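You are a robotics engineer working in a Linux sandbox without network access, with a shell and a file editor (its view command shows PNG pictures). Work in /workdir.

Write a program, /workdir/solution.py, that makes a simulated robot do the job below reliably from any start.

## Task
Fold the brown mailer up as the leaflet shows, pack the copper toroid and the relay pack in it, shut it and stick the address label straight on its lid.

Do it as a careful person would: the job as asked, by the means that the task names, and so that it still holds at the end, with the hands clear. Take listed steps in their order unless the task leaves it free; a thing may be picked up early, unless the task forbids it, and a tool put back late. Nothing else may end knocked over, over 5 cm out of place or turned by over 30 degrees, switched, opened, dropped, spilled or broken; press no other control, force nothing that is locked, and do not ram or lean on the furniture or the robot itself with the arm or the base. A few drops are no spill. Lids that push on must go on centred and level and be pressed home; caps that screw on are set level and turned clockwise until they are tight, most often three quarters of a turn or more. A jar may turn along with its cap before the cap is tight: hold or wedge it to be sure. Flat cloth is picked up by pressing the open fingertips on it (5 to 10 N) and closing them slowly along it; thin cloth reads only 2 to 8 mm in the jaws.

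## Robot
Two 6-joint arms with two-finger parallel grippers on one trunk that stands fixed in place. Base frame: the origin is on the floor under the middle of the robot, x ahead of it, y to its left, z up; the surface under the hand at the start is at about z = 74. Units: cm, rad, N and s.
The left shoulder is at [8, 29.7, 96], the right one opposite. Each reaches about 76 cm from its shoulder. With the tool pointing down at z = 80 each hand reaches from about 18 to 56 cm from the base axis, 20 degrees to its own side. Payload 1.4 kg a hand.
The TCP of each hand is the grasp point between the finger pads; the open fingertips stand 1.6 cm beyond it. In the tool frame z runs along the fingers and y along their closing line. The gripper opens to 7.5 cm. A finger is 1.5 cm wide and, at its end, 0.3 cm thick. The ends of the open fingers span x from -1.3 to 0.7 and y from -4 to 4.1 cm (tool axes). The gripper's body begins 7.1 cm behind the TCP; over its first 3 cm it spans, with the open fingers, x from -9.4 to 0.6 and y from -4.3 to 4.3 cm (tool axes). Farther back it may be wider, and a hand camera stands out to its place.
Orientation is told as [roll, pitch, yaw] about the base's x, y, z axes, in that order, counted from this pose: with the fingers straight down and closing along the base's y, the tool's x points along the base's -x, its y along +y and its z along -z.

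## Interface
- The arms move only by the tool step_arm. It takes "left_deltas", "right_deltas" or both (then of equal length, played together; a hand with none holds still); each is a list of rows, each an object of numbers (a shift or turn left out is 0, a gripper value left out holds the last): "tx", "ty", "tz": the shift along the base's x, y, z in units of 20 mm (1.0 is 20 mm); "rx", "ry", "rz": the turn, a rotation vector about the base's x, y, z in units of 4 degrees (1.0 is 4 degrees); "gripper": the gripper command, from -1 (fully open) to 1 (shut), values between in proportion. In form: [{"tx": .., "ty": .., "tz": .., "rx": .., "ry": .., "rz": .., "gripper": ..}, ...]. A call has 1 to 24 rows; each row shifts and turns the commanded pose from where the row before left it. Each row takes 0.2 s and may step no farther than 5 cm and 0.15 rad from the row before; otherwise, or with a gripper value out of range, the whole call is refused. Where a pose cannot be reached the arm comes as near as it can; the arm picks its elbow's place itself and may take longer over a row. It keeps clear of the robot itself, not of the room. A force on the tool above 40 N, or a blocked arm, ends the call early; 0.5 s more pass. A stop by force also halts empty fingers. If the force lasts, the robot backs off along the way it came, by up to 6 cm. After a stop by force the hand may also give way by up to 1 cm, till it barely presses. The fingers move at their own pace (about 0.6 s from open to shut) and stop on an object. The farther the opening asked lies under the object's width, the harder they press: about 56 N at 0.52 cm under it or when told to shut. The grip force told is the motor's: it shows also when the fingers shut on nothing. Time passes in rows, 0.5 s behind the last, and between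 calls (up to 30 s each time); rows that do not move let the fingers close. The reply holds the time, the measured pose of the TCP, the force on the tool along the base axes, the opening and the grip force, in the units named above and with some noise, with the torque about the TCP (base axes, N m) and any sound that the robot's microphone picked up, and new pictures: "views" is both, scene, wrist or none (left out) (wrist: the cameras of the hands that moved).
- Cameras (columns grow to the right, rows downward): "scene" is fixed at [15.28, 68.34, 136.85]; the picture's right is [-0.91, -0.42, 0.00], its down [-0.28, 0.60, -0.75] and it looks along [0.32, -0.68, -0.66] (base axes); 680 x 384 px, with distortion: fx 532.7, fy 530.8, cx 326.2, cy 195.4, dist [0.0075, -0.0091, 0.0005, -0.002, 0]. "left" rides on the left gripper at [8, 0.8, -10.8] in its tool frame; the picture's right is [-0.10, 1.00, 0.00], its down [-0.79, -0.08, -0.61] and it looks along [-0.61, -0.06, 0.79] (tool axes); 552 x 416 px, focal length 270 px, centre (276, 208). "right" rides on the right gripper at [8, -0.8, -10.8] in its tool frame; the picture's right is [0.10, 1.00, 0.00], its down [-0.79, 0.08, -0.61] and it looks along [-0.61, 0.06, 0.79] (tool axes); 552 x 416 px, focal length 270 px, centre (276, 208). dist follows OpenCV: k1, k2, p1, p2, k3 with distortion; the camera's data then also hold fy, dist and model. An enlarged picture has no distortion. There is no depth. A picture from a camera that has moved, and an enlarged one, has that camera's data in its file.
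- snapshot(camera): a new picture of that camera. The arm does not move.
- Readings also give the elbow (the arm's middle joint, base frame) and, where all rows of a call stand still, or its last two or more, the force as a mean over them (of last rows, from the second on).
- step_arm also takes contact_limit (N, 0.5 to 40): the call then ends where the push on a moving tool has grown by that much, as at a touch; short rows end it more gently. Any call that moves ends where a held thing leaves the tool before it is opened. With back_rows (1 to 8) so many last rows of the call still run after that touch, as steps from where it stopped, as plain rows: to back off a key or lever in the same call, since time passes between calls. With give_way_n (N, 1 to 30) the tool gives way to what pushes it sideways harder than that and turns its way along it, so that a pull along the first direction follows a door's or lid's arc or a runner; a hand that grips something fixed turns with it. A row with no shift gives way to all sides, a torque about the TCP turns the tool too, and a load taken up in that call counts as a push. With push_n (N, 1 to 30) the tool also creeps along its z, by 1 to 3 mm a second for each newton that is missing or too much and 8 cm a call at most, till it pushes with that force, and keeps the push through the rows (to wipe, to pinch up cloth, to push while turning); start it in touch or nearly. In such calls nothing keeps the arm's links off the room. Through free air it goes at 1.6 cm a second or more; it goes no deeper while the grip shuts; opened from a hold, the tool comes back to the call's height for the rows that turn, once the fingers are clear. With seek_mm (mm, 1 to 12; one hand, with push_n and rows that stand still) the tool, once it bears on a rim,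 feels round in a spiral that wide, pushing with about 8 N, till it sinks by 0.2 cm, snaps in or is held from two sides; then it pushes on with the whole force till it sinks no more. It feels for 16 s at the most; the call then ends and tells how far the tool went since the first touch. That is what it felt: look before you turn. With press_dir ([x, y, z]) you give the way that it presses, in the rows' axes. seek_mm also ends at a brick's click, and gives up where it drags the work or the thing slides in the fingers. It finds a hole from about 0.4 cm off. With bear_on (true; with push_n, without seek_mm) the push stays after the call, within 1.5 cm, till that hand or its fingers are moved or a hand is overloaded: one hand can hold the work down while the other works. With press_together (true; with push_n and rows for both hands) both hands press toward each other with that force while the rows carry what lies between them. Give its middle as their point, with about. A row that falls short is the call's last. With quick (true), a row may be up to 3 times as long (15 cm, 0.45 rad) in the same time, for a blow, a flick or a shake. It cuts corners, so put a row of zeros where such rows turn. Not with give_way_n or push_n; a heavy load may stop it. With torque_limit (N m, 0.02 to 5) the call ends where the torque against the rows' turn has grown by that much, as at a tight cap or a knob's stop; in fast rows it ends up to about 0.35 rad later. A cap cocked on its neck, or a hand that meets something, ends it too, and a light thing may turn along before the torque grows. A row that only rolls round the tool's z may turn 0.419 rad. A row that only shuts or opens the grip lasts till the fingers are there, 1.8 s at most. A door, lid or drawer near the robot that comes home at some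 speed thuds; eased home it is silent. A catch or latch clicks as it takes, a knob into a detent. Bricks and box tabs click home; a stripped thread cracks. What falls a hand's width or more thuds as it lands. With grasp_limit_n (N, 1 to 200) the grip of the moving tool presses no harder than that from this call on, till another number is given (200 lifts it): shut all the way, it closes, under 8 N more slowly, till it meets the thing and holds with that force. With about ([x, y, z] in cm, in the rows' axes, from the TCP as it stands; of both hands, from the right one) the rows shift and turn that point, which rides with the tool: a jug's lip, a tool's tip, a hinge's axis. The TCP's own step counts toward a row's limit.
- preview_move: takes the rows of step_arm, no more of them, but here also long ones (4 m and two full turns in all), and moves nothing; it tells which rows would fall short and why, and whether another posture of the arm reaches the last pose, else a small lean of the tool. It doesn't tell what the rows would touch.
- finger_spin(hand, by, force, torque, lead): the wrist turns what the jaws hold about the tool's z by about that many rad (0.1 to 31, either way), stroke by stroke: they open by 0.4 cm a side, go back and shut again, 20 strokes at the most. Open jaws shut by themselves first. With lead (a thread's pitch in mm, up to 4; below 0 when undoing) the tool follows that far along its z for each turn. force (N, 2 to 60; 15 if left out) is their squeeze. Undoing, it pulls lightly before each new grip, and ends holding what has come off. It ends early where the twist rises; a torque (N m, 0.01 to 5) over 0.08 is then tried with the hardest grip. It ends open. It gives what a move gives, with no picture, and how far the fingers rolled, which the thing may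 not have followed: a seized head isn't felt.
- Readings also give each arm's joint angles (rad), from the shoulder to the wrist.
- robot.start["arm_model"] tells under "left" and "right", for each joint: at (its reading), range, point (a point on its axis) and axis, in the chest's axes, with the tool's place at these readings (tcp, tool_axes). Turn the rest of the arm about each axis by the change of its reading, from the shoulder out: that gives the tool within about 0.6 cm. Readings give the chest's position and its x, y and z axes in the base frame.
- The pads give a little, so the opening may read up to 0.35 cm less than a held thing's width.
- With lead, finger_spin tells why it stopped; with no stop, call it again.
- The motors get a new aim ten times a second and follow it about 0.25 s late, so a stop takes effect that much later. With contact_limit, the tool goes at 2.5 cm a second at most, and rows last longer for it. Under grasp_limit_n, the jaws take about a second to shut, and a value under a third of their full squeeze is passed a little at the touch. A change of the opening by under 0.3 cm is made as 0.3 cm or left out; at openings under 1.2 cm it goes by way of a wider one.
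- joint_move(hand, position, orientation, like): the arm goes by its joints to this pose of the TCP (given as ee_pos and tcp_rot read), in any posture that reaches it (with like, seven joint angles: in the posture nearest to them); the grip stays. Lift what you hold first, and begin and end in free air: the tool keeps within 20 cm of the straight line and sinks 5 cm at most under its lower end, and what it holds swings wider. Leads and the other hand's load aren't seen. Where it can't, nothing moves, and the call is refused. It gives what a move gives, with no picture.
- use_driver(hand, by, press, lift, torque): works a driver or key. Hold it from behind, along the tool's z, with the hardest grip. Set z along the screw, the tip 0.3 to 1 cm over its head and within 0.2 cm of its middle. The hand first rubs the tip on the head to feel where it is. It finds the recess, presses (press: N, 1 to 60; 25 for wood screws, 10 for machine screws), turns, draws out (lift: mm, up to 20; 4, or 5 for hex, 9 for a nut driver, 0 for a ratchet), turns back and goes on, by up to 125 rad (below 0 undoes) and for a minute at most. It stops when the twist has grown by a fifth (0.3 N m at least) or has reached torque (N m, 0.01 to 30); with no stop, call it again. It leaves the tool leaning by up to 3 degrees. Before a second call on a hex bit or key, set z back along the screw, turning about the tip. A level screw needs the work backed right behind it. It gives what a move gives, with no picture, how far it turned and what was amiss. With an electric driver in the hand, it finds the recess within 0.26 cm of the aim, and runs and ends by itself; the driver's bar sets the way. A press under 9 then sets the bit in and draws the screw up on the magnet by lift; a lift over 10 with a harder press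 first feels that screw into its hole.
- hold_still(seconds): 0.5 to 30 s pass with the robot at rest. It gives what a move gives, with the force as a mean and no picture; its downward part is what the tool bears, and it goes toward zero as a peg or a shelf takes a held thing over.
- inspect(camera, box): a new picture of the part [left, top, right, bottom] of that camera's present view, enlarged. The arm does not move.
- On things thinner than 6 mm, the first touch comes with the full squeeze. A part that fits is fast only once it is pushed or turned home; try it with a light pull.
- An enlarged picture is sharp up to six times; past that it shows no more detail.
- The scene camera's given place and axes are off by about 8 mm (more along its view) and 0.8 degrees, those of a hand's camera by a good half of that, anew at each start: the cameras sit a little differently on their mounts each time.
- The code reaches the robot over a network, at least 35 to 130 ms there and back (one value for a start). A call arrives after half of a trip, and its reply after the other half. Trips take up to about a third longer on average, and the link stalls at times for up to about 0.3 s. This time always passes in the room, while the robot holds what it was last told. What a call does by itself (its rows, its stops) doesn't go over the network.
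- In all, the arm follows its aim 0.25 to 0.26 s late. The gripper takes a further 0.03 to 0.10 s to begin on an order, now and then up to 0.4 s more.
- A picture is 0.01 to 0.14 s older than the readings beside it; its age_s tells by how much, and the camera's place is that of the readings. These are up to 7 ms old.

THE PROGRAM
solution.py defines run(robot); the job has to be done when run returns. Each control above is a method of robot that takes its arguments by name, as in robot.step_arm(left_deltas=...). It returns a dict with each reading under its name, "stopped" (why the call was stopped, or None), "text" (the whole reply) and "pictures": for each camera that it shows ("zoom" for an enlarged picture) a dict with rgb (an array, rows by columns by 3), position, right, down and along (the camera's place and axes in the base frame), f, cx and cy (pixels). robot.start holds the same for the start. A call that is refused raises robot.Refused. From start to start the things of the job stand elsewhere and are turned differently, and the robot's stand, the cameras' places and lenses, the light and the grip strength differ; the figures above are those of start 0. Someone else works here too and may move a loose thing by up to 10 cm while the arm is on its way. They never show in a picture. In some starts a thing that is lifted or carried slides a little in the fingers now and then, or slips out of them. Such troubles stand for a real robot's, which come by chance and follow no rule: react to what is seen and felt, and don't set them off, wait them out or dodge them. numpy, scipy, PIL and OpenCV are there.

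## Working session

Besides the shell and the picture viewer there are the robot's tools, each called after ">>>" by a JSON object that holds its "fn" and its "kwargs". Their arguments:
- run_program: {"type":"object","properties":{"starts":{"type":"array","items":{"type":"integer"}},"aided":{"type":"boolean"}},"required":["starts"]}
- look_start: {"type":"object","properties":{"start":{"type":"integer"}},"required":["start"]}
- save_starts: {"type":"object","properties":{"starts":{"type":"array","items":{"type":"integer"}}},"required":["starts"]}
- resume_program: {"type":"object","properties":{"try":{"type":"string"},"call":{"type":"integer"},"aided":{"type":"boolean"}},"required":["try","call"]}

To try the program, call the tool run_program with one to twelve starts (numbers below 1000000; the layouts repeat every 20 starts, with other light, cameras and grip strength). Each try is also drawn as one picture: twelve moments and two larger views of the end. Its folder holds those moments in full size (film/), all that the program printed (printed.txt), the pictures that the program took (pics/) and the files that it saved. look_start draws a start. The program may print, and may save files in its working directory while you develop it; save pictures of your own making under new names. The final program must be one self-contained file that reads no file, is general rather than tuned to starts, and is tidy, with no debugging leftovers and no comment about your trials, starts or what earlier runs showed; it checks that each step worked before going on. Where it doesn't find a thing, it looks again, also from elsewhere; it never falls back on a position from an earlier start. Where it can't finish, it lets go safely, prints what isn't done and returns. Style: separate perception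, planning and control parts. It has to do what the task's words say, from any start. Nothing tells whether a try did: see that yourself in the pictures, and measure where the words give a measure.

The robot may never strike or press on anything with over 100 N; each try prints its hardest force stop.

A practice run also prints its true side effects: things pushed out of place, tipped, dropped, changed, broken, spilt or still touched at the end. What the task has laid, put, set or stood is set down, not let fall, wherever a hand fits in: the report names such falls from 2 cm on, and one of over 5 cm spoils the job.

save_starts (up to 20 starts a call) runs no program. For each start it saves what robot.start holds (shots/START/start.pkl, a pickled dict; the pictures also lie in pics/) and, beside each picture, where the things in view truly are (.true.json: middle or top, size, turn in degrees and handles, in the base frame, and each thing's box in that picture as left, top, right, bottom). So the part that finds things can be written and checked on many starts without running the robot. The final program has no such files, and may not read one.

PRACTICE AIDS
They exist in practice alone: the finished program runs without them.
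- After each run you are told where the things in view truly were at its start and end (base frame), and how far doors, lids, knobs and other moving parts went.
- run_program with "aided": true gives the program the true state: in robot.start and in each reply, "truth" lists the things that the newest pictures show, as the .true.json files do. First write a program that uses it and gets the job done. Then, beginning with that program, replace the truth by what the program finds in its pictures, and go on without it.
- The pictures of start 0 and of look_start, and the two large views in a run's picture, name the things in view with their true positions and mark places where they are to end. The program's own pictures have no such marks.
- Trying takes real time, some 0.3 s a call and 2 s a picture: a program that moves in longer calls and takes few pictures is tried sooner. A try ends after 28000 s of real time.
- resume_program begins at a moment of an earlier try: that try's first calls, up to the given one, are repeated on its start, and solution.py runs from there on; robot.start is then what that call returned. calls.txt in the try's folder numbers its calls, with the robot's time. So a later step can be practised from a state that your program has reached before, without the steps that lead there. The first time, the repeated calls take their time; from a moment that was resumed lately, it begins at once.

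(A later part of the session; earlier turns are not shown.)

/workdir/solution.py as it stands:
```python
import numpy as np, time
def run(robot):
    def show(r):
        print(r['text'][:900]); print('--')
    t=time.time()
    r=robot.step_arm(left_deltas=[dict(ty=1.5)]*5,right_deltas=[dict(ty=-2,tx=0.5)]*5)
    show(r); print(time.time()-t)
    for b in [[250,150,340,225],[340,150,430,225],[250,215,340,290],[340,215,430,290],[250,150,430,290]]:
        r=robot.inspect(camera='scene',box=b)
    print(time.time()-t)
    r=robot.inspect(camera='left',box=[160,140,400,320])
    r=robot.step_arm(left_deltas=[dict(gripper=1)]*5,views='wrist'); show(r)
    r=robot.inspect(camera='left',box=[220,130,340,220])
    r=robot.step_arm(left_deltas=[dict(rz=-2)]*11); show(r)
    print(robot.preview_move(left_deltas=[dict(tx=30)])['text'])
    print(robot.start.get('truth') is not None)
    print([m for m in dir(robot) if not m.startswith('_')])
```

>>> {"fn": "run_program", "kwargs": {"starts": [4], "aided": true}}

```text
start 4: the program ran to its end; ended at 7 s after 11 calls; force stops 0; side effects: none; picture: runs/004_start4/film.png
truly, at the start (base frame, cm): brown mailer middle [28.0, 1.7, 74.1], turned -69.0 degrees; copper toroid middle [41.0, 26.6, 74.8], turned -108.0 degrees; brown mailer inside top [28.4, 1.8, 74.3], turned -69.0 degrees; relay pack middle [39.5, 42.8, 74.8], turned -5.0 degrees; address label middle [45.9, -28.7, 81.6], turned -71.0 degrees; brown mailer right front ear middle [25.0, -10.7, 74.1], turned to -0.0 degrees (shut 90.0, open 0.0); brown mailer right outer wall middle [32.2, -9.2, 74.1], turned to -0.0 degrees (shut 90.0, open 0.0); brown mailer front wall middle [21.2, -1.0, 74.1], turned to 0.0 degrees (shut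 90.0, open 0.0); brown mailer right wall top middle [33.3, -12.1, 74.1], turned to -0.0 degrees (shut 90.0, open 0.0); brown mailer left inner wall middle [21.5, 18.3, 74.1], turned to -0.0 degrees (shut 90.0, open 0.0); brown mailer left back ear middle [30.9, 14.0, 74.1], turned to 0.0 degrees (shut 90.0, open 0.0); brown mailer right back ear middle [38.5, -5.5, 74.1], turned to 0.0 degrees (shut 90.0, open 0.0); brown mailer left lid wing middle [38.0, 15.9, 74.1], turned to 0.0 degrees (shut 90.0, open 0.0); brown mailer right inner wall middle [34.4, -15.0, 74.1], turned to -0.0 degrees (shut 90.0, open 0.0); brown mailer left wall top middle [22.6, 15.4, 74.1], turned to -0.0 degrees (shut 90.0, open 0.0); brown mailer back wall middle [34.9, 4.3, 74.1], turned to -0.0 degrees (shut 90.0, open 0.0)
truly, at the end (base frame, cm): brown mailer middle [28.0, 1.7, 74.1], turned -69.0 degrees; copper toroid middle [41.0, 26.6, 74.8], turned -108.0 degrees; brown mailer inside top [28.4, 1.8, 74.3], turned -69.0 degrees; relay pack middle [39.5, 42.8, 74.8], turned -5.0 degrees; address label middle [45.9, -28.7, 81.6], turned -71.0 degrees; brown mailer right inner wall middle [34.4, -15.0, 74.1], turned to -0.0 degrees (shut 90.0, open 0.0); brown mailer right wall top middle [33.3, -12.1, 74.1], turned to -0.0 degrees (shut 90.0, open 0.0); label feeder middle [51.3, -26.8, 77.7], turned -71.0 degrees; brown mailer right front ear middle [25.0, -10.7, 74.1], turned to -0.0 degrees (shut 90.0, open 0.0); brown mailer right outer wall middle [32.2, -9.2, 74.1], turned to -0.0 degrees (shut 90.0, open 0.0); brown mailer right back ear middle [38.5, -5.5, 74.1], turned to 0.0 degrees (shut 90.0, open 0.0); brown mailer left inner wall middle [21.5, 18.3, 74.1], turned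 to -0.0 degrees (shut 90.0, open 0.0); brown mailer left lid wing middle [38.0, 15.9, 74.1], turned to 0.0 degrees (shut 90.0, open 0.0); brown mailer left wall top middle [22.6, 15.4, 74.1], turned to -0.0 degrees (shut 90.0, open 0.0); brown mailer left back ear middle [30.9, 14.0, 74.1], turned to 0.0 degrees (shut 90.0, open 0.0); brown mailer front wall middle [21.2, -1.0, 74.1], turned to 0.0 degrees (shut 90.0, open 0.0)
truly, parts that move: brown mailer right front ear turns from 90 (shut) to 0 (open) degrees: -0 at the start, -0 to -0 on the way, -0 at the end; brown mailer right outer wall turns from 90 (shut) to 0 (open) degrees: -0 at the start, -0 to -0 on the way, -0 at the end; brown mailer front wall turns from 90 (shut) to 0 (open) degrees: 0 at the start, 0 to 0 on the way, 0 at the end; brown mailer right wall top turns from 90 (shut) to 0 (open) degrees: -0 at the start, -0 to -0 on the way, -0 at the end; brown mailer left inner wall turns from 90 (shut) to 0 (open) degrees: -0 at the start, -0 to -0 on the way, -0 at the end; brown mailer left back ear turns from 90 (shut) to 0 (open) degrees: 0 at the start, 0 to 0 on the way, 0 at the end; brown mailer right back ear turns from 90 (shut) to 0 (open) degrees: 0 at the start, 0 to 0 on the way, 0 at the end; brown mailer left lid wing turns from 90 (shut) to 0 (open) degrees: 0 at the start, 0 to 0 on the way, 0 at the end
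.0, 0.1]
left_grip_width: 7.5
left_finger_force: 0.0
left_joint angles: [-0.346, 0.112, 0.0, 1.822, 1.208, 1.583, -0.321]
left_elbow: [10.7, 31.7, 122.19]
right_ee_pos: [31.76, -25.67, 95.22]
right_tcp_rot: [-0.017, 0.007, -0.026]
right_wrist_force: [4.5, -0.4, 1.4]
right_moment: [0.04, 0.08, -0.09]
right_grip_width: 7.5
right_finger_force: 0.0
right_joint angles: [0.147, 0.138, 0.0, 1.789, 1.225, 1.587, 0.173]
right_elbow: [11.59, -29.22, 122.11]
left joints allow a turn about the tool's z of: [1.745, -2.618]
right joints allow a turn about the tool's z of: [1.92, -2.269]
chest position: [-0.0, 0.01, 95.97]
chest axes: [[1.0, 0.0, 0.0], [0.0, 1.0, 0.0], [0.0, 0.0, 1.0]]
--
1.9046142101287842
6.342584848403931
time: 4.2
left_ee_pos: [29.76, 40.37, 95.16]
left_tcp_rot: [0.013, 0.004, 0.003]
left_wrist_force: [-5.2, -2.4, -3.3]
left_mean force: [-5.49, -3.14, -2.94]
left_moment: [0.05, 0.0, 0.06]
left_grip_width: 0.0
left_finger_force: 29.8
left_joint angles: [-0.347, 0.112, 0.0, 1.82, 1.208, 1.583, -0.344]
left_elbow: [10.7, 31.7, 122.19]
right_ee_pos: [31.76, -25.93, 95.23]
right_tcp_rot: [-0.016, 0.009, 0.003]
right_wrist_force: [4.1, -0.2, 0.6]
right_mean force: [3.85, 0.97, 0.71]
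right_moment: [-0.05, 0.04, -0.1]
right_grip_width: 7.5
right_finger_force: 0.1
right_joint angles: [0.143, 0.138, 0.0, 1.789, 1.225, 1.587, 0.14]
right_elbow: [11.59, -29.22, 122.11]
left joints allow a turn about the tool's z of: [1.745, -2.618]
chest position: [-0.0, 0.01, 95.97]
chest axes: [[1.0, 0.0, 0.0], [0.0, 1.0, 0.0], [0.0, 0.0, 1.0]]
--
time: 7.0
left_ee_pos: [30.35, 40.93, 95.25]
left_tcp_rot: [-0.007, 0.011, -1.487]
left_wrist_force: [4.9, 3.6, 2.1]
left_moment: [0.06, 0.05, 0.08]
left_grip_width: 0.0
left_finger_force: 29.8
left_joint angles: [-0.253, -0.051, 0.0, 1.986, 1.21, 1.581, -1.74]
left_elbow: [6.58, 30.2, 122.41]
right_ee_pos: [31.75, -25.93, 95.23]
right_tcp_rot: [-0.016, 0.009, 0.003]
right_wrist_force: [4.0, 0.7, 0.7]
right_moment: [-0.07, 0.02, -0.06]
right_grip_width: 7.5
right_finger_force: 0.1
right_joint angles: [0.143, 0.138, 0.0, 1.789, 1.225, 1.587, 0.14]
right_elbow: [11.6, -29.19, 122.21]
left joints allow a turn about the tool's z of: [0.175, -4.014]
chest position: [-0.0, 0.01, 95.97]
chest axes: [[1.0, 0.0, 0.0], [0.0, 1.0, 0.0], [0.0, 0.0, 1.0]]
--
left hand would fall short: row 1 (row 1: joint 4 at its end (1 is at the shoulder); short by 38.7 cm and 0.0 rad; no clear posture reaches the last pose from here)
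True
['Refused', 'start']
```

```bash
cd /workdir; ls runs/004_start4/pics | tr '\n' ' '; cat > mont.py <<'E'
import sys,cv2,numpy as np
# usage: mont.py out ncols width files...
out,nc,w=sys.argv[1],int(sys.argv[2]),int(sys.argv[3])
ims=[]
for f in sys.argv[4:]:
    im=cv2.imread(f)
    if im is None: continue
    s=w/im.shape[1]; im=cv2.resize(im,None,fx=s,fy=s,interpolation=cv2.INTER_AREA if s<1 else cv2.INTER_CUBIC)
    cv2.putText(im,f.split('/')[-1][:-4],(4,14),0,0.45,(255,0,255),1); ims.append(im)
rows=[]
for i in range(0,len(ims),nc):
    r=ims[i:i+nc]; h=max(x.shape[0] for x in r)
    R=np.zeros((h,w*nc,3),np.uint8)
    for j,x in enumerate(r): R[:x.shape[0],j*w:j*w+x.shape[1]]=x[:,:w]
    rows.append(R)
cv2.imwrite(out,np.vstack(rows),[1,90])
E
P=runs/004_start4/pics; python3 mont.py v/a.jpg 2 680 $P/*zoom.png $P/00[1-9]_left.png
```

```text
000_left.json 000_left.png 000_right.json 000_right.png 000_scene.json 000_scene.png 002_zoom.json 002_zoom.png 003_zoom.json 003_zoom.png 004_zoom.json 004_zoom.png 005_zoom.json 005_zoom.png 006_zoom.json 006_zoom.png 007_zoom.json 007_zoom.png 008_left.json 008_left.png 009_zoom.json 009_zoom.png 
```

View /workdir/v/a.jpg

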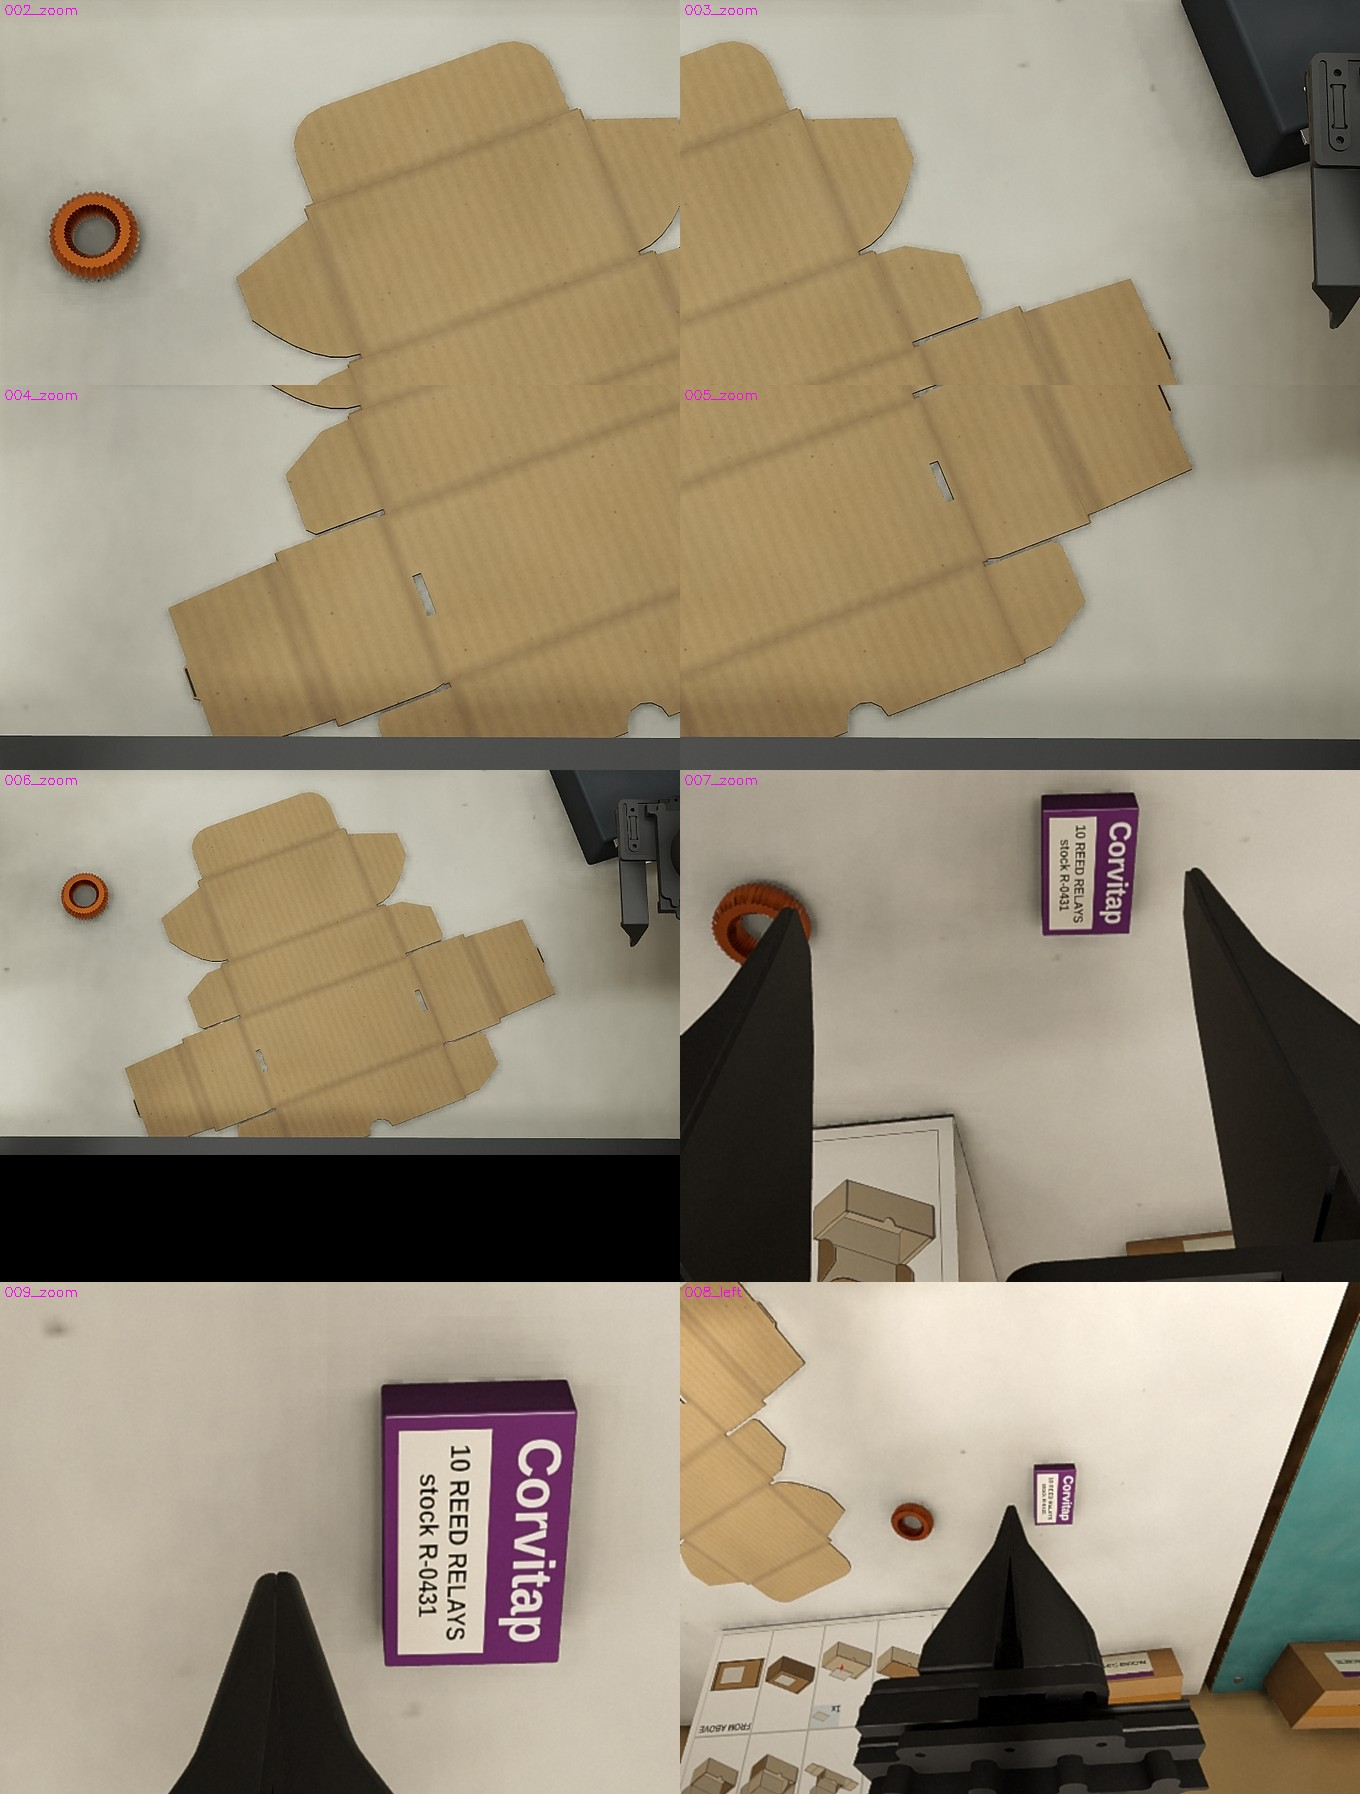

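```bash
cd /workdir; cat > rect.py <<'E'
import json,cv2,numpy as np
P='runs/004_start4/pics/'
a=np.radians(-69); R=np.array([[np.cos(a),-np.sin(a),0],[np.sin(a),np.cos(a),0],[0,0,1]]); c=np.array([28,1.7,74.2])
S=36
us=np.arange(-23*S,23*S)/S; vs=np.arange(26*S,-12*S,-1)/S
U,V=np.meshgrid(us,vs); X=np.stack([U,V,0*U],-1)@R.T+c
acc=np.zeros(U.shape+(3,));w=np.zeros(U.shape)
for k in [2,3,4,5]:
    j=json.load(open(P+f'00{k}_zoom.json')); im=cv2.imread(P+f'00{k}_zoom.png')
    d=X-j['position']; z=d@j['along']; x=j['f']*(d@j['right'])/z+j['cx']-.5; y=j['f']*(d@j['down'])/z+j['cy']-.5
    o=cv2.remap(im,x.astype('f4'),y.astype('f4'),cv2.INTER_CUBIC); m=np.clip(np.minimum(np.minimum(x,679-x),np.minimum(y,384-y))-1,0,None)**3
    acc+=o*m[...,None]; w+=m
print(j)
o=(acc/np.maximum(w,1e-9)[...,None]).astype('u1'); cv2.imwrite('v/rect.png',o)
# outline
hsv=cv2.cvtColor(o,cv2.COLOR_BGR2HSV); m=((hsv[...,1]>70)&(hsv[...,2]>60)).astype('u1')
cs,h=cv2.findContours(m,cv2.RETR_CCOMP,cv2.CHAIN_APPROX_NONE)
cs=sorted(cs,key=cv2.contourArea,reverse=True)
for cc in cs[:8]:
    if cv2.contourArea(cc)<300: continue
    p=cv2.approxPolyDP(cc,2.5,True)[:,0]
    print(cv2.contourArea(cc),' '.join('(%.2f,%.2f)'%(us[x],vs[y]) for x,y in p))
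E
python3 rect.py; python3 -c "
import cv2; im=cv2.imread('/workdir/v/rect.png'); cv2.imwrite('/workdir/v/a.jpg',cv2.resize(im,None,fx=.7,fy=.7,interpolation=3))"
```

```text
{'position': [-0.45, 6.6, 212.39], 'right': [0.0036, -1.0, 0.0], 'down': [-0.9573, -0.0035, -0.289], 'along': [0.289, 0.0011, -0.9573], 'f': 2735.9, 'cx': 39.0, 'cy': -100.7, 'age_s': 0.091}
1135862.5 (-7.14,24.00) (-7.92,23.50) (-8.39,22.78) (-8.58,21.81) (-8.56,19.28) (-8.97,19.19) (-9.14,19.06) (-9.14,18.47) (-13.44,16.92) (-13.72,16.72) (-13.72,14.28) (-13.00,13.22) (-11.36,11.50) (-10.61,11.00) (-10.61,11.08) (-9.78,10.72) (-9.06,10.58) (-9.11,10.42) (-9.75,10.39) (-10.00,10.08) (-11.53,9.94) (-13.89,8.50) (-13.89,5.39) (-13.56,5.03) (-9.86,5.06) (-9.86,4.81) (-10.11,4.69) (-10.78,4.86) (-15.78,4.81) (-15.86,4.39) (-21.81,4.06) (-21.81,1.14) (-22.08,0.89) (-22.06,0.67) (-22.00,0.86) (-21.92,0.78) (-21.92,-0.64) (-22.06,-0.61) (-22.06,0.61) (-22.08,-0.78) (-21.81,-0.97) (-21.78,-2.86) (-18.56,-4.11) (-16.00,-4.19) (-15.81,-4.28) (-15.69,-4.67) (-14.11,-4.67) (-13.81,-4.58) (-13.75,-4.67) (-12.56,-4.58) (-11.03,-4.67) (-10.86,-4.58) (-10.75,-4.67) (-9.97,-4.53) (-9.81,-4.64) (-9.86,-4.81) (-13.42,-4.78) (-13.86,-5.28) (-13.86,-5.83) (-13.75,-5.97) (-3.06,-10.08) (-2.28,-10.08) (-2.08,-9.50) (-1.72,-9.14) (-1.11,-8.97) (-0.61,-9.08) (-0.17,-9.56) (-0.06,-10.06) (0.25,-10.11) (0.44,-10.03) (7.39,-10.06) (7.64,-9.83) (8.97,-9.75) (11.47,-8.25) (11.50,-5.19) (11.03,-4.72) (7.53,-4.75) (7.42,-4.61) (7.47,-4.53) (7.83,-4.42) (8.33,-4.61) (9.08,-4.61) (9.17,-4.53) (9.19,-4.61) (9.42,-4.53) (9.53,-4.61) (9.75,-4.53) (13.28,-4.58) (13.39,-4.53) (13.39,-4.25) (13.53,-4.14) (19.33,-3.83) (19.42,-3.67) (19.39,-0.86) (19.67,-0.58) (19.61,-0.33) (19.61,-0.53) (19.50,-0.53) (19.50,0.94) (19.61,0.92) (19.61,0.75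) (19.64,1.00) (19.39,1.19) (19.31,4.17) (13.42,4.44) (13.33,4.83) (13.11,4.89) (9.00,4.92) (8.22,4.89) (7.83,4.75) (7.42,4.83) (7.39,4.97) (7.50,5.08) (11.03,5.03) (11.44,5.50) (11.42,8.56) (8.94,10.03) (7.44,10.11) (7.25,10.42) (6.61,10.44) (6.53,10.61) (7.36,10.75) (8.36,11.22) (9.39,12.06) (10.33,13.14) (11.17,14.39) (11.17,16.78) (6.56,18.53) (6.56,19.08) (6.42,19.22) (5.97,19.31) (5.97,22.03) (5.83,22.72) (5.39,23.44) (4.58,24.00) (3.64,24.17) (-6.42,24.14)
23020.0 (-20.06,24.08) (-21.00,23.86) (-21.75,23.31) (-22.22,22.47) (-22.33,21.42) (-22.11,20.58) (-21.50,19.75) (-20.72,19.28) (-20.50,19.33) (-20.42,19.22) (-20.19,19.28) (-20.08,19.17) (-19.97,19.25) (-19.75,19.17) (-19.64,19.28) (-19.44,19.22) (-19.28,19.39) (-19.11,19.33) (-19.00,19.47) (-18.81,19.47) (-18.08,20.14) (-17.67,21.08) (-17.64,21.89) (-17.92,22.83) (-18.33,23.39) (-19.11,23.92)
4562.5 (-20.31,22.58) (-19.53,22.56) (-19.14,22.31) (-18.86,21.89) (-18.83,21.53) (-18.97,21.19) (-19.56,20.67) (-20.03,20.58) (-20.39,20.67) (-20.81,20.92) (-21.06,21.31) (-21.11,21.81) (-20.97,22.11) (-20.58,22.47)
1365.0 (-9.61,1.22) (-9.17,1.19) (-9.25,1.17) (-9.17,1.08) (-9.22,-1.00) (-9.56,-0.97) (-9.67,-0.75)
1357.0 (6.83,1.28) (7.25,1.22) (7.19,0.11) (7.28,-0.89) (7.19,-0.83) (7.17,-0.94) (6.86,-0.94) (6.75,-0.75) (6.75,1.17)
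1086.5 (-20.25,23.36) (-19.83,23.39) (-19.08,23.08) (-18.75,22.72) (-18.50,21.97) (-18.61,21.33) (-18.75,21.28) (-18.69,21.44) (-18.83,21.33) (-18.86,21.58) (-18.72,21.56) (-18.67,21.67) (-18.83,21.86) (-18.64,22.00) (-18.86,21.97) (-18.78,22.08) (-18.92,22.17) (-18.81,22.31) (-18.94,22.25) (-19.03,22.44) (-18.97,22.67) (-19.11,22.61) (-19.03,22.83) (-19.22,22.69) (-19.25,22.83) (-19.39,22.83) (-19.39,22.97) (-19.53,22.86) (-19.72,23.03) (-19.83,22.94) (-19.97,23.06) (-20.17,23.03)
381.5 (-20.78,23.17) (-20.61,22.97) (-20.64,22.78) (-20.81,22.81) (-20.83,22.61) (-21.03,22.67) (-21.00,22.42) (-21.14,22.39) (-21.14,22.22) (-21.36,22.36) (-21.36,22.53) (-21.11,22.89) (-20.94,22.83) (-20.97,23.03) (-20.83,23.06) (-20.78,22.94)
```

View /workdir/v/a.jpg

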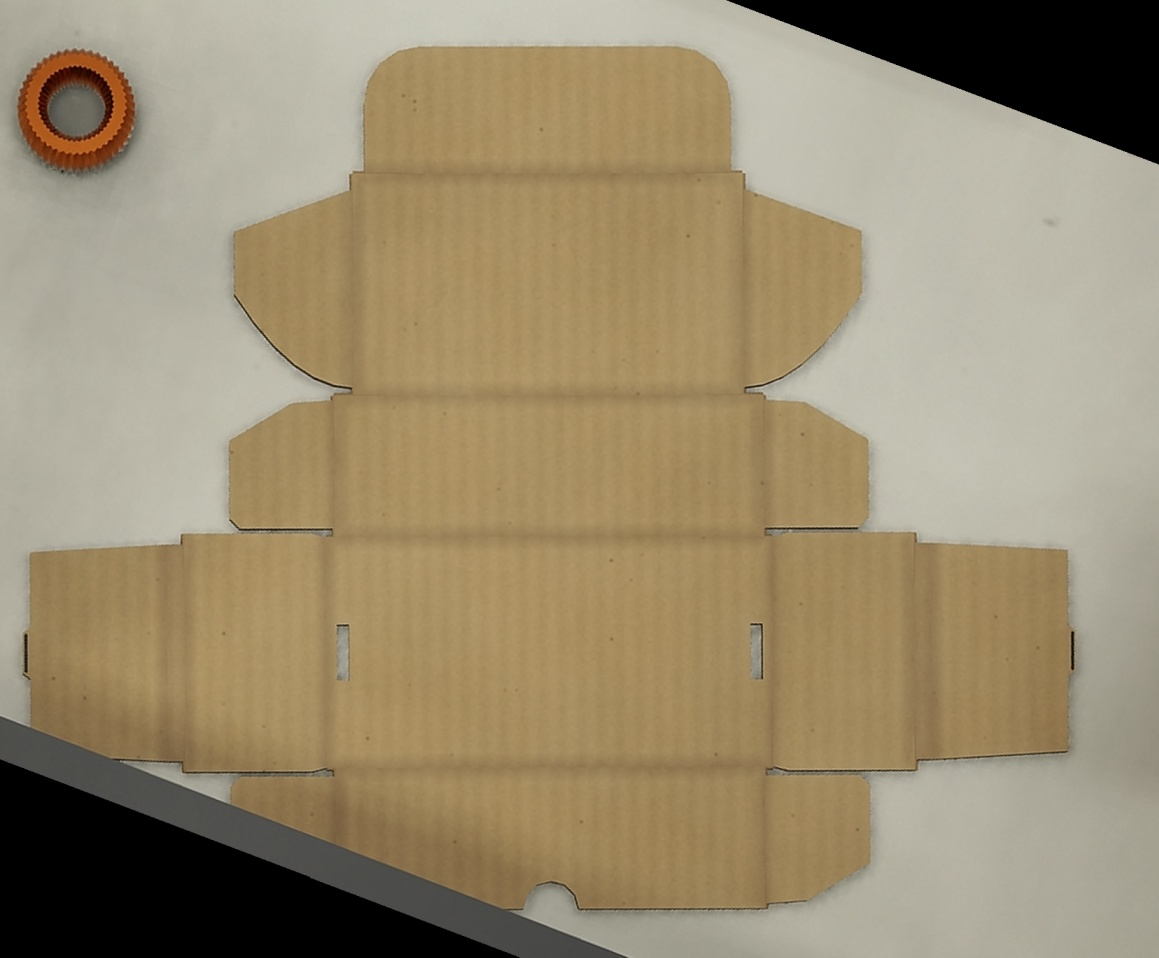

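```bash
cd /workdir; mkdir -p src exp
cat > build.py <<'E'
import sys,glob
parts=[open(f).read() for f in sorted(glob.glob('src/*.py'))]
parts+=[open(f).read() for f in sys.argv[1:]]
open('solution.py','w').write('\n\n'.join(p.strip('\n')+'\n' for p in parts))
compile(open('solution.py').read(),'solution.py','exec')
E
cat > src/00_head.py <<'E'
"""Folds a roll-end mailer, packs it, shuts it and labels it. Units: cm, rad, N, s."""
import math

import cv2
import numpy as np
from scipy.optimize import least_squares
from scipy.spatial.transform import Rotation

# ---------------------------------------------------------------- geometry

X, Y, Z = np.eye(3)
TOOL_DOWN = np.diag([-1.0, 1.0, -1.0])
HANDS = ("left", "right")
rad, deg = np.radians, np.degrees


def vec(*values):
    return np.array(values, float)


def unit(v):
    v = np.asarray(v, float)
    return v / np.linalg.norm(v)


def rot(rotvec):
    """Rotation matrix of a rotation vector."""
    return cv2.Rodrigues(np.asarray(rotvec, float))[0]


def rotvec(matrix):
    return Rotation.from_matrix(matrix).as_rotvec()


def pose(position=(0, 0, 0), rotation=np.eye(3)):
    """Homogeneous transform."""
    t = np.eye(4)
    t[:3, :3] = rotation
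    t[:3, 3] = position
    return t


def inv(t):
    return pose(-t[:3, :3].T @ t[:3, 3], t[:3, :3].T)


def apply(t, points):
    return np.asarray(points, float) @ t[:3, :3].T + t[:3, 3]


def turn_about(point, turn):
    """Transform that turns by a rotation vector about a point."""
    r = rot(turn)
    return pose(point - r @ point, r)


def blend(a, b, share):
    """The pose that lies a share of the way from a to b."""
    turn = rotvec(b[:3, :3] @ a[:3, :3].T)
    return pose(a[:3, 3] + share * (b[:3, 3] - a[:3, 3]), rot(share * turn) @ a[:3, :3])


def gap(a, b):
    """Distance and angle between two poses."""
    return np.linalg.norm(a[:3, 3] - b[:3, 3]), np.linalg.norm(rotvec(a[:3, :3] @ b[:3, :3].T))


def wrap(angle):
    return (angle + math.pi) % (2 * math.pi) - math.pi


def read_pose(reply, hand):
    angles = Rotation.from_euler("xyz", reply[hand + "_tcp_rot"])
    return pose(reply[hand + "_ee_pos"], angles.as_matrix() @ TOOL_DOWN)


class Kinematics:
    """Forward and inverse kinematics of one arm, in the base frame."""

    JOINTS = [0, 1, 3, 4, 5, 6]

    def __init__(self, start, hand):
        model = start["arm_model"][hand]
        chest = pose(start["chest position"], np.array(start["chest axes"]).T)
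        pick = lambda key: np.array(model[key], float)[self.JOINTS]
        self.hand = hand
        self.rest = pick("at")
        self.limits = pick("range")
        self.points = apply(chest, pick("point"))
        self.axes = np.array([unit(chest[:3, :3] @ a) for a in pick("axis")])
        tool = Rotation.from_matrix(np.array(model["tool_axes"]).T).as_matrix()
        self.tool = chest @ pose(model["tcp"], tool)

    def angles(self, reply):
        return np.array(reply[self.hand + "_joint angles"])[self.JOINTS]

    def chain(self, q):
        """Tool pose, and a point and the axis of each joint."""
        t, points, axes = np.eye(4), [], []
        for point, axis, turn in zip(self.points, self.axes, q - self.rest):
            points.append(apply(t, point))
            axes.append(t[:3, :3] @ axis)
            t = t @ turn_about(point, axis * turn)
        return t @ self.tool, np.array(points), np.array(axes)

    def jacobian(self, q):
        tool, points, axes = self.chain(q)
        return tool, np.vstack([np.cross(axes, tool[:3, 3] - points).T, axes.T])

    def solve(self, target, seed, steps=30):
        """Joint angles nearest to the target within the limits, and the miss in cm."""
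        q = np.array(seed, float)
        weight = vec(1, 1, 1, 15, 15, 15)
        for _ in range(steps):
            tool, jac = self.jacobian(q)
            miss = weight * np.r_[target[:3, 3] - tool[:3, 3], rotvec(target[:3, :3] @ tool[:3, :3].T)]
            if np.linalg.norm(miss) < 0.01:
                break
            jac = jac * weight[:, None]
            step = np.linalg.solve(jac.T @ jac + 0.5 * np.eye(6), jac.T @ miss)
            step *= min(1.0, 0.5 / np.abs(step).max())
            q = np.clip(q + step, *self.limits.T)
        return q, np.linalg.norm(miss)

    def margin(self, q):
        return min((q - self.limits[:, 0]).min(), (self.limits[:, 1] - q).min())
E
cat > exp/base.py <<'E'
import pickle,time
np.set_printoptions(precision=2,suppress=True,linewidth=200)
class B:
    def __init__(s,robot,cmd=None):
        s.r=robot; s.last=robot.start; s.cmd={h:read_pose(robot.start,h) for h in HANDS}; s.log=[]
    def P(s,h): return read_pose(s.last,h)
    def rows(s,h,poses,grip=None):
        out=[];c=s.cmd[h]
        for p in poses:
            d=(p[:3,3]-c[:3,3])/2; w=deg(rotvec(p[:3,:3]@c[:3,:3].T))/4
            row=dict(zip(['tx','ty','tz','rx','ry','rz'],map(float,np.r_[d,w])))
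            if grip is not None: row['gripper']=grip
            out.append(row); c=p
        s.cmd[h]=c
        return out
    def go(s,h,T,grip=None,v=3.0,w=0.13,hold=0,**kw):
        d,a=gap(s.cmd[h],T); n=max(1,int(np.ceil(max(d/v,a/w))))
        ps=[blend(s.cmd[h],T,(i+1)/n) for i in range(n)]+[T]*hold
        return s.path(h,ps,grip,**kw)
    def path(s,h,ps,grip=None,**kw):
        views=kw.pop('views',None)
        for i in range(0,len(ps),24):
            k=dict(kw)
            if views and i+24>=len(ps): k['views']=views
            s.last=s.r.step_arm(**{h+'_deltas':s.rows(h,ps[i:i+24],grip)},**k)
            if s.last['stopped']: print('STOP',s.last['stopped']); break
        return s.last
    def err(s,h):
        p=s.P(h);c=s.cmd[h]
        return np.r_[p[:3,3]-c[:3,3],deg(rotvec(p[:3,:3]@c[:3,:3].T))]
def down(p,yaw=0,pitch=0,roll=0):
    return pose(p,rot(Z*rad(yaw))@rot(Y*rad(pitch))@rot(X*rad(roll))@TOOL_DOWN)
E
cat > exp/e1.py <<'E'
def run(robot):
    b=B(robot); t0=time.time()
    K={h:Kinematics(robot.start,h) for h in HANDS}
    M=[t for t in robot.start['truth'] if t['name']=='brown mailer'][0]; c=np.array(M['centre'])
    b.go('left',down([30,42,98])); b.go('right',down([30,-42,98]))
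    for i in range(3):
        b.go('right',b.cmd['right']); print('zero',b.err('right'),b.last['time'])
    for d in [X,X,X,-X,-X,-X,-X,Z,Z,Z,-Z,-Z,-Z,Y,Y,Y,-Y,-Y,-Y]:
        b.go('right',pose(d*0.2)@b.cmd['right']); print('step',d,b.err('right'),b.last['right_wrist_force'])
    print('t',time.time()-t0)
    rng=np.random.default_rng(1); data=[]
    for h,s in (('right',-1),('left',1)):
        q=K[h].angles(b.last); n=0
        while n<22:
            T=down(c+[rng.uniform(-5,8),rng.uniform(-14,14),rng.uniform(9,17)],-s*rng.uniform(-30,100),rng.uniform(-35,35),rng.uniform(-30,30))
            cam=T@pose([8,0,-10.8]); ax=T[:3,:3]@unit([-.4,0,.9]); hit=cam[:3,3]+ax*(74-cam[2,3])/ax[2]
            if ax[2]>-.5 or np.linalg.norm(hit[:2]-c[:2]-[4,0])>10: continue
            q2,m=K[h].solve(T,q)
            if m>.05 or K[h].margin(q2)<.1: continue
            q=q2;n+=1
            r=b.go(h,T,hold=2,views='wrist')
            fk=K[h].chain(K[h].angles(r))[0]
            print(h,b.err(h),r[h+'_wrist_force'],'fk',np.array(gap(fk,b.P(h))))
            data.append((h,T,r))
        b.go(h,down([30,42*s,98]))
    pickle.dump((robot.start,data),open('cal.pkl','wb'))
    print('t',time.time()-t0)
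E
python3 build.py exp/base.py exp/e1.py
```

```text
(no output)
```

>>> {"fn": "run_program", "kwargs": {"starts": [17], "aided": true}}

```text
start 17: the program ran to its end; ended at 138 s after 70 calls; force stops 0; side effects: none; picture: runs/005_start17/film.png
truly, at the start (base frame, cm): brown mailer middle [32.1, 3.0, 74.1], turned -99.0 degrees; copper toroid middle [60.8, 12.6, 74.8], turned -39.0 degrees; brown mailer inside top [32.5, 3.0, 74.3], turned -99.0 degrees; relay pack middle [38.3, 34.7, 74.8], turned -48.0 degrees; address label middle [38.1, -37.2, 81.6], turned -107.0 degrees; brown mailer left front ear middle [26.6, 14.4, 74.1], turned to -0.0 degrees (shut 90.0, open 0.0); brown mailer left outer wall middle [33.8, 14.6, 74.1], turned to -0.0 degrees (shut 90.0, open 0.0); brown mailer left wall top middle [34.3, 17.7, 74.1], turned to -0.0 degrees (shut 90.0, open 0.0); brown mailer left inner wall middle [34.8, 20.7, 74.1], turned to -0.0 degrees (shut 90.0, open 0.0); brown mailer left back ear middle [40.8, 12.3, 74.1], turned to 0.0 degrees (shut 90.0, open 0.0); brown mailer front wall middle [24.9, 4.1, 74.1], turned to -0.0 degrees (shut 90.0, open 0.0); brown mailer right wall top middle [29.9, -11.6, 74.1], turned to -0.0 degrees (shut 90.0, open 0.0); brown mailer right inner wall middle [29.4, -14.6, 74.1], turned to -0.0 degrees (shut 90.0, open 0.0); brown mailer right outer wall middle [30.3, -8.5, 74.1], turned to -0.0 degrees (shut 90.0, open 0.0); brown mailer right back ear middle [37.6, -8.4, 74.1], turned to 0.0 degrees (shut 90.0, open 0.0); brown mailer back wall middle [39.4, 1.9, 74.1], turned to -0.0 degrees (shut 90.0, open 0.0)
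truly, at the end (base frame, cm): brown mailer middle [32.1, 3.0, 74.1], turned -99.0 degrees; copper toroid middle [60.8, 12.6, 74.8], turned -39.0 degrees; brown mailer inside top [32.5, 3.0, 74.3], turned -99.0 degrees; relay pack middle [38.3, 34.7, 74.8], turned -48.0 degrees; address label middle [38.1, -37.2, 81.6], turned -107.0 degrees; label feeder middle [43.5, -38.9, 77.7], turned -107.0 degrees; brown mailer left inner wall middle [34.8, 20.7, 74.1], turned to -0.0 degrees (shut 90.0, open 0.0); brown mailer left wall top middle [34.3, 17.7, 74.1], turned to -0.0 degrees (shut 90.0, open 0.0); brown mailer left outer wall middle [33.8, 14.6, 74.1], turned to -0.0 degrees (shut 90.0, open 0.0); brown mailer left front ear middle [26.6, 14.4, 74.1], turned to -0.0 degrees (shut 90.0, open 0.0); brown mailer right inner wall middle [29.4, -14.6, 74.1], turned to -0.0 degrees (shut 90.0, open 0.0); brown mailer right wall top middle [29.9, -11.6, 74.1], turned to -0.0 degrees (shut 90.0, open 0.0); brown mailer left back ear middle [40.8, 12.3, 74.1], turned to 0.0 degrees (shut 90.0, open 0.0); brown mailer right outer wall middle [30.3, -8.5, 74.1], turned to -0.0 degrees (shut 90.0, open 0.0); brown mailer right back ear middle [37.6, -8.4, 74.1], turned to 0.0 degrees (shut 90.0, open 0.0); brown mailer left lid wing middle [47.9, 10.4, 74.1], turned to 0.0 degrees (shut 90.0, open 0.0)
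truly, parts that move: brown mailer left front ear turns from 90 (shut) to 0 (open) degrees: -0 at the start, -0 to -0 on the way, -0 at the end; brown mailer left outer wall turns from 90 (shut) to 0 (open) degrees: -0 at the start, -0 to -0 on the way, -0 at the end; brown mailer left wall top turns from 90 (shut) to 0 (open) degrees: -0 at the start, -0 to -0 on the way, -0 at the end; brown mailer left inner wall turns from 90 (shut) to 0 (open) degrees: -0 at the start, -0 to -0 on the way, -0 at the end; brown mailer left back ear turns from 90 (shut) to 0 (open) degrees: 0 at the start, 0 to 0 on the way, 0 at the end; brown mailer front wall turns from 90 (shut) to 0 (open) degrees: -0 at the start, -0 to -0 on the way, -0 at the end; brown mailer right wall top turns from 90 (shut) to 0 (open) degrees: -0 at the start, -0 to -0 on the way, -0 at the end; brown mailer right inner wall turns from 90 (shut) to 0 (open) degrees: -0 at the start, -0 to -0 on the way, -0 at the end
-0.3   1.02] [3.7, 6.2, -1.5] fk [0.06 0.  ]
right [-0.05 -0.17 -0.79 -0.48  1.63 -0.7 ] [4.1, 6.9, -0.5] fk [0.09 0.  ]
right [ 0.12 -0.52  0.04  0.64  0.2   0.35] [-1.5, -7.0, -0.7] fk [0.07 0.  ]
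right [-0.01 -0.34  0.36  0.07 -1.2   1.39] [-7.4, -9.4, -2.4] fk [0.07 0.  ]
right [ 0.07  0.7   0.75  1.93 -0.87 -0.53] [-2.3, -0.6, 0.6] fk [0.05 0.  ]
right [ 0.2  -0.27 -0.89 -0.78  1.3   1.  ] [7.5, 6.7, -0.2] fk [0.04 0.  ]
right [-0.41 -0.31 -0.36 -0.92  0.26 -0.75] [-6.9, -2.5, -2.2] fk [0.03 0.  ]
right [ 0.06 -0.46 -0.09  0.75  0.06  0.92] [-6.0, -7.4, -1.2] fk [0.04 0.  ]
right [ 0.1  -0.21  0.13  1.09  0.88  0.51] [-4.4, -11.2, -0.1] fk [0.05 0.  ]
right [ 0.21 -0.32 -0.9  -1.82  0.48 -0.39] [6.1, 7.3, 0.4] fk [0.05 0.  ]
right [0.11 0.06 0.24 0.49 1.04 0.73] [1.2, -0.4, 1.9] fk [0.04 0.  ]
left [-0.06  0.44  0.37  0.39 -0.9   0.83] [-6.5, 5.6, -0.7] fk [0.01 0.  ]
left [-0.02  0.2   0.64 -1.28  0.22 -0.78] [-6.7, 9.1, -1.9] fk [0.04 0.  ]
left [-0.11  0.03 -0.77  1.7   0.73  0.92] [6.5, -8.6, -0.8] fk [0.02 0.  ]
left [ 0.33 -0.36 -0.5  -0.05  0.77 -0.92] [6.1, -4.0, -1.1] fk [0.05 0.  ]
left [ 0.57 -0.13 -0.1   0.82 -0.35  0.8 ] [5.3, -3.8, -1.8] fk [0.05 0.  ]
left [ 0.08 -0.29  0.59 -1.06  0.82 -0.83] [-4.1, 10.9, -1.3] fk [0.06 0.  ]
left [ 0.45 -0.2  -1.04  1.29 -0.24  0.83] [6.6, -8.1, -0.3] fk [0.03 0.  ]
left [ 0.16 -0.05 -0.06  1.    0.99  1.03] [4.3, -2.5, 1.7] fk [0.02 0.  ]
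left [ 0.08  0.32  0.07  0.04 -1.12 -0.48] [-4.8, 3.4, -1.1] fk [0.08 0.  ]
left [ 0.08  0.12  0.67 -1.44 -0.56 -0.67] [-8.1, 6.9, -1.0] fk [0.05 0.  ]
left [-0.15 -0.2  -0.63 -0.21  1.53 -0.66] [7.9, -7.5, -1.0] fk [0.04 0.  ]
left [-0.66  0.61 -1.52  2.44  2.76 -0.98] [1.5, 0.0, -3.0] fk [0.05 0.  ]
left [ 0.54 -1.09  0.9  -1.73 -2.15  0.6 ] [-0.6, 0.1, 1.7] fk [0.03 0.  ]
left [ 0.04 -0.07 -0.13  0.87  0.39  1.13] [3.5, -5.4, 0.9] fk [0.03 0.  ]
left [ 0.39  0.01 -0.04  1.37  0.17 -0.06] [5.0, -3.4, 0.9] fk [0.03 0.  ]
left [-0.33  0.03  0.36 -1.02  0.64 -0.77] [-2.3, 7.9, -1.5] fk [0.01 0.  ]
left [-0.46 -0.31  0.4  -1.28  0.9  -0.86] [-3.3, 7.3, -0.7] fk [0.04 0.  ]
left [ 0.31 -0.13  0.83 -0.55 -1.06 -0.92] [-4.9, 11.4, -2.0] fk [0.06 0.  ]
left [ 0.03  0.04 -0.5   1.33  0.92  1.28] [4.6, -2.8, -1.2] fk [0.06 0.  ]
left [-0.28 -0.19  0.25 -1.6   0.26  0.74] [-4.6, 5.3, -1.1] fk [0.05 0.  ]
left [-0.1  -0.26  0.34  0.59 -1.03  0.62] [-7.2, 4.3, -1.3] fk [0.05 0.  ]
left [-0.2  -0.45 -0.39 -0.13  1.18 -1.21] [6.1, -3.1, -0.5] fk [0.03 0.  ]
t 139.63436245918274
```

```bash
cd /workdir; ls runs/005*; head -36 runs/005*/printed.txt; tail -3 runs/005*/printed.txt
```

```text
cal.pkl
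calls.txt
film
film.png
pics
printed.txt
solution.py
zero [-0.81  0.5  -0.01  0.52  0.91 -0.63] 5.9
zero [-0.8   0.49 -0.01  0.52  0.91 -0.63] 6.7
zero [-0.8   0.48  0.    0.52  0.91 -0.63] 7.4
step [1. 0. 0.] [-0.86  0.41 -0.04  0.52  0.91 -0.52] [-6.3, 2.9, -3.6]
step [1. 0. 0.] [-0.84  0.36 -0.07  0.52  0.91 -0.52] [-6.7, 2.7, -3.3]
step [1. 0. 0.] [-0.82  0.3  -0.08  0.52  0.91 -0.52] [-6.6, 3.7, -4.0]
step [-1. -0. -0.] [-0.62  0.3  -0.08  0.41  0.91 -0.52] [-3.5, 1.0, -1.6]
step [-1. -0. -0.] [-0.43  0.28 -0.07  0.4   0.8  -0.52] [-1.4, 1.1, -1.0]
step [-1. -0. -0.] [-0.24  0.25 -0.06  0.41  0.8  -0.63] [-1.3, 1.4, -1.3]
step [-1. -0. -0.] [-0.04  0.19 -0.06  0.4   0.8  -0.4 ] [2.2, 0.8, 0.4]
step [0. 0. 1.] [-0.08  0.14 -0.24  0.4   0.8  -0.4 ] [2.0, 0.8, -0.8]
step [0. 0. 1.] [-0.11  0.16 -0.45  0.52  0.92 -0.29] [-1.3, 2.8, -3.1]
step [0. 0. 1.] [-0.13  0.17 -0.63  0.52  0.92 -0.29] [-2.3, 2.1, -4.0]
step [-0. -0. -1.] [-0.1   0.17 -0.44  0.52  0.92 -0.29] [-3.4, 1.1, -2.3]
step [-0. -0. -1.] [-0.08  0.14 -0.24  0.4   0.8  -0.29] [0.1, 1.3, -0.7]
step [-0. -0. -1.] [-0.06  0.13 -0.02  0.4   0.69 -0.29] [1.5, -0.1, 1.0]
step [0. 1. 0.] [-0.05 -0.04 -0.02  0.4   0.69 -0.29] [3.8, -1.3, 2.8]
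step [0. 1. 0.] [-0.01 -0.14 -0.04  0.4   0.69 -0.12] [4.4, -1.3, 2.6]
step [0. 1. 0.] [ 0.04 -0.27 -0.04  0.4   0.69 -0.  ] [5.0, -4.0, 2.5]
step [-0. -1. -0.] [ 0.02 -0.08 -0.04  0.4   0.8  -0.  ] [2.5, -1.6, 0.6]
step [-0. -1. -0.] [-0.03  0.04 -0.04  0.4   0.8  -0.23] [2.8, -1.2, 0.7]
step [-0. -1. -0.] [-0.04  0.2  -0.05  0.4   0.69 -0.17] [2.8, 0.0, -0.3]
t 21.292659521102905
right [-0.02 -0.63  0.36 -0.1  -1.34  0.94] [-12.2, -7.2, -1.7] fk [0.04 0.  ]
right [ 0.26 -0.46 -0.38 -1.54  0.77 -0.97] [6.4, 2.6, 0.0] fk [0.02 0.  ]
right [-0.58 -0.79  0.28 -0.13  0.94  0.67] [-5.3, -5.5, -0.4] fk [0.04 0.  ]
right [-0.47  0.04  0.35  0.56  0.11 -0.32] [-10.3, -6.1, -1.8] fk [0.04 0.  ]
right [-0.17 -0.07 -1.06 -1.62  0.62  1.29] [8.9, 6.2, -1.0] fk [0.05 0.  ]
right [ 0.07 -0.   -0.27 -0.1   1.69 -0.88] [5.9, 4.9, -0.1] fk [0.07 0.  ]
right [-0.14 -0.21  0.4   1.82  0.21 -0.68] [-5.3, -8.7, -0.8] fk [0.06 0.  ]
right [-0.09 -0.32  0.31 -0.69 -0.69 -0.52] [-9.0, -4.9, -1.2] fk [0.04 0.  ]
right [ 0.07 -0.31  0.72  0.99  0.19  1.  ] [-6.6, -12.9, -0.4] fk [0.04 0.  ]
right [ 0.33 -0.04 -0.16 -1.31  0.42 -0.97] [5.9, 4.4, 0.1] fk [0.07 0.  ]
right [-0.36 -0.36 -0.08  0.64  0.8   0.91] [-2.8, -8.3, -0.8] fk [0.01 0.  ]
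right [ 0.2   0.25 -0.52 -1.01 -0.3   1.02] [3.7, 6.2, -1.5] fk [0.06 0.  ]
right [-0.05 -0.17 -0.79 -0.48  1.63 -0.7 ] [4.1, 6.9, -0.5] fk [0.09 0.  ]
left [-0.1  -0.26  0.34  0.59 -1.03  0.62] [-7.2, 4.3, -1.3] fk [0.05 0.  ]
left [-0.2  -0.45 -0.39 -0.13  1.18 -1.21] [6.1, -3.1, -0.5] fk [0.03 0.  ]
t 139.63436245918274
```

```bash
cd /workdir; P=runs/005_start17/pics; python3 mont.py v/a.jpg 4 420 $(ls $P/0[2-9]*_*.png | awk 'NR%4==1' | head -12)
```

```text
(no output)
```

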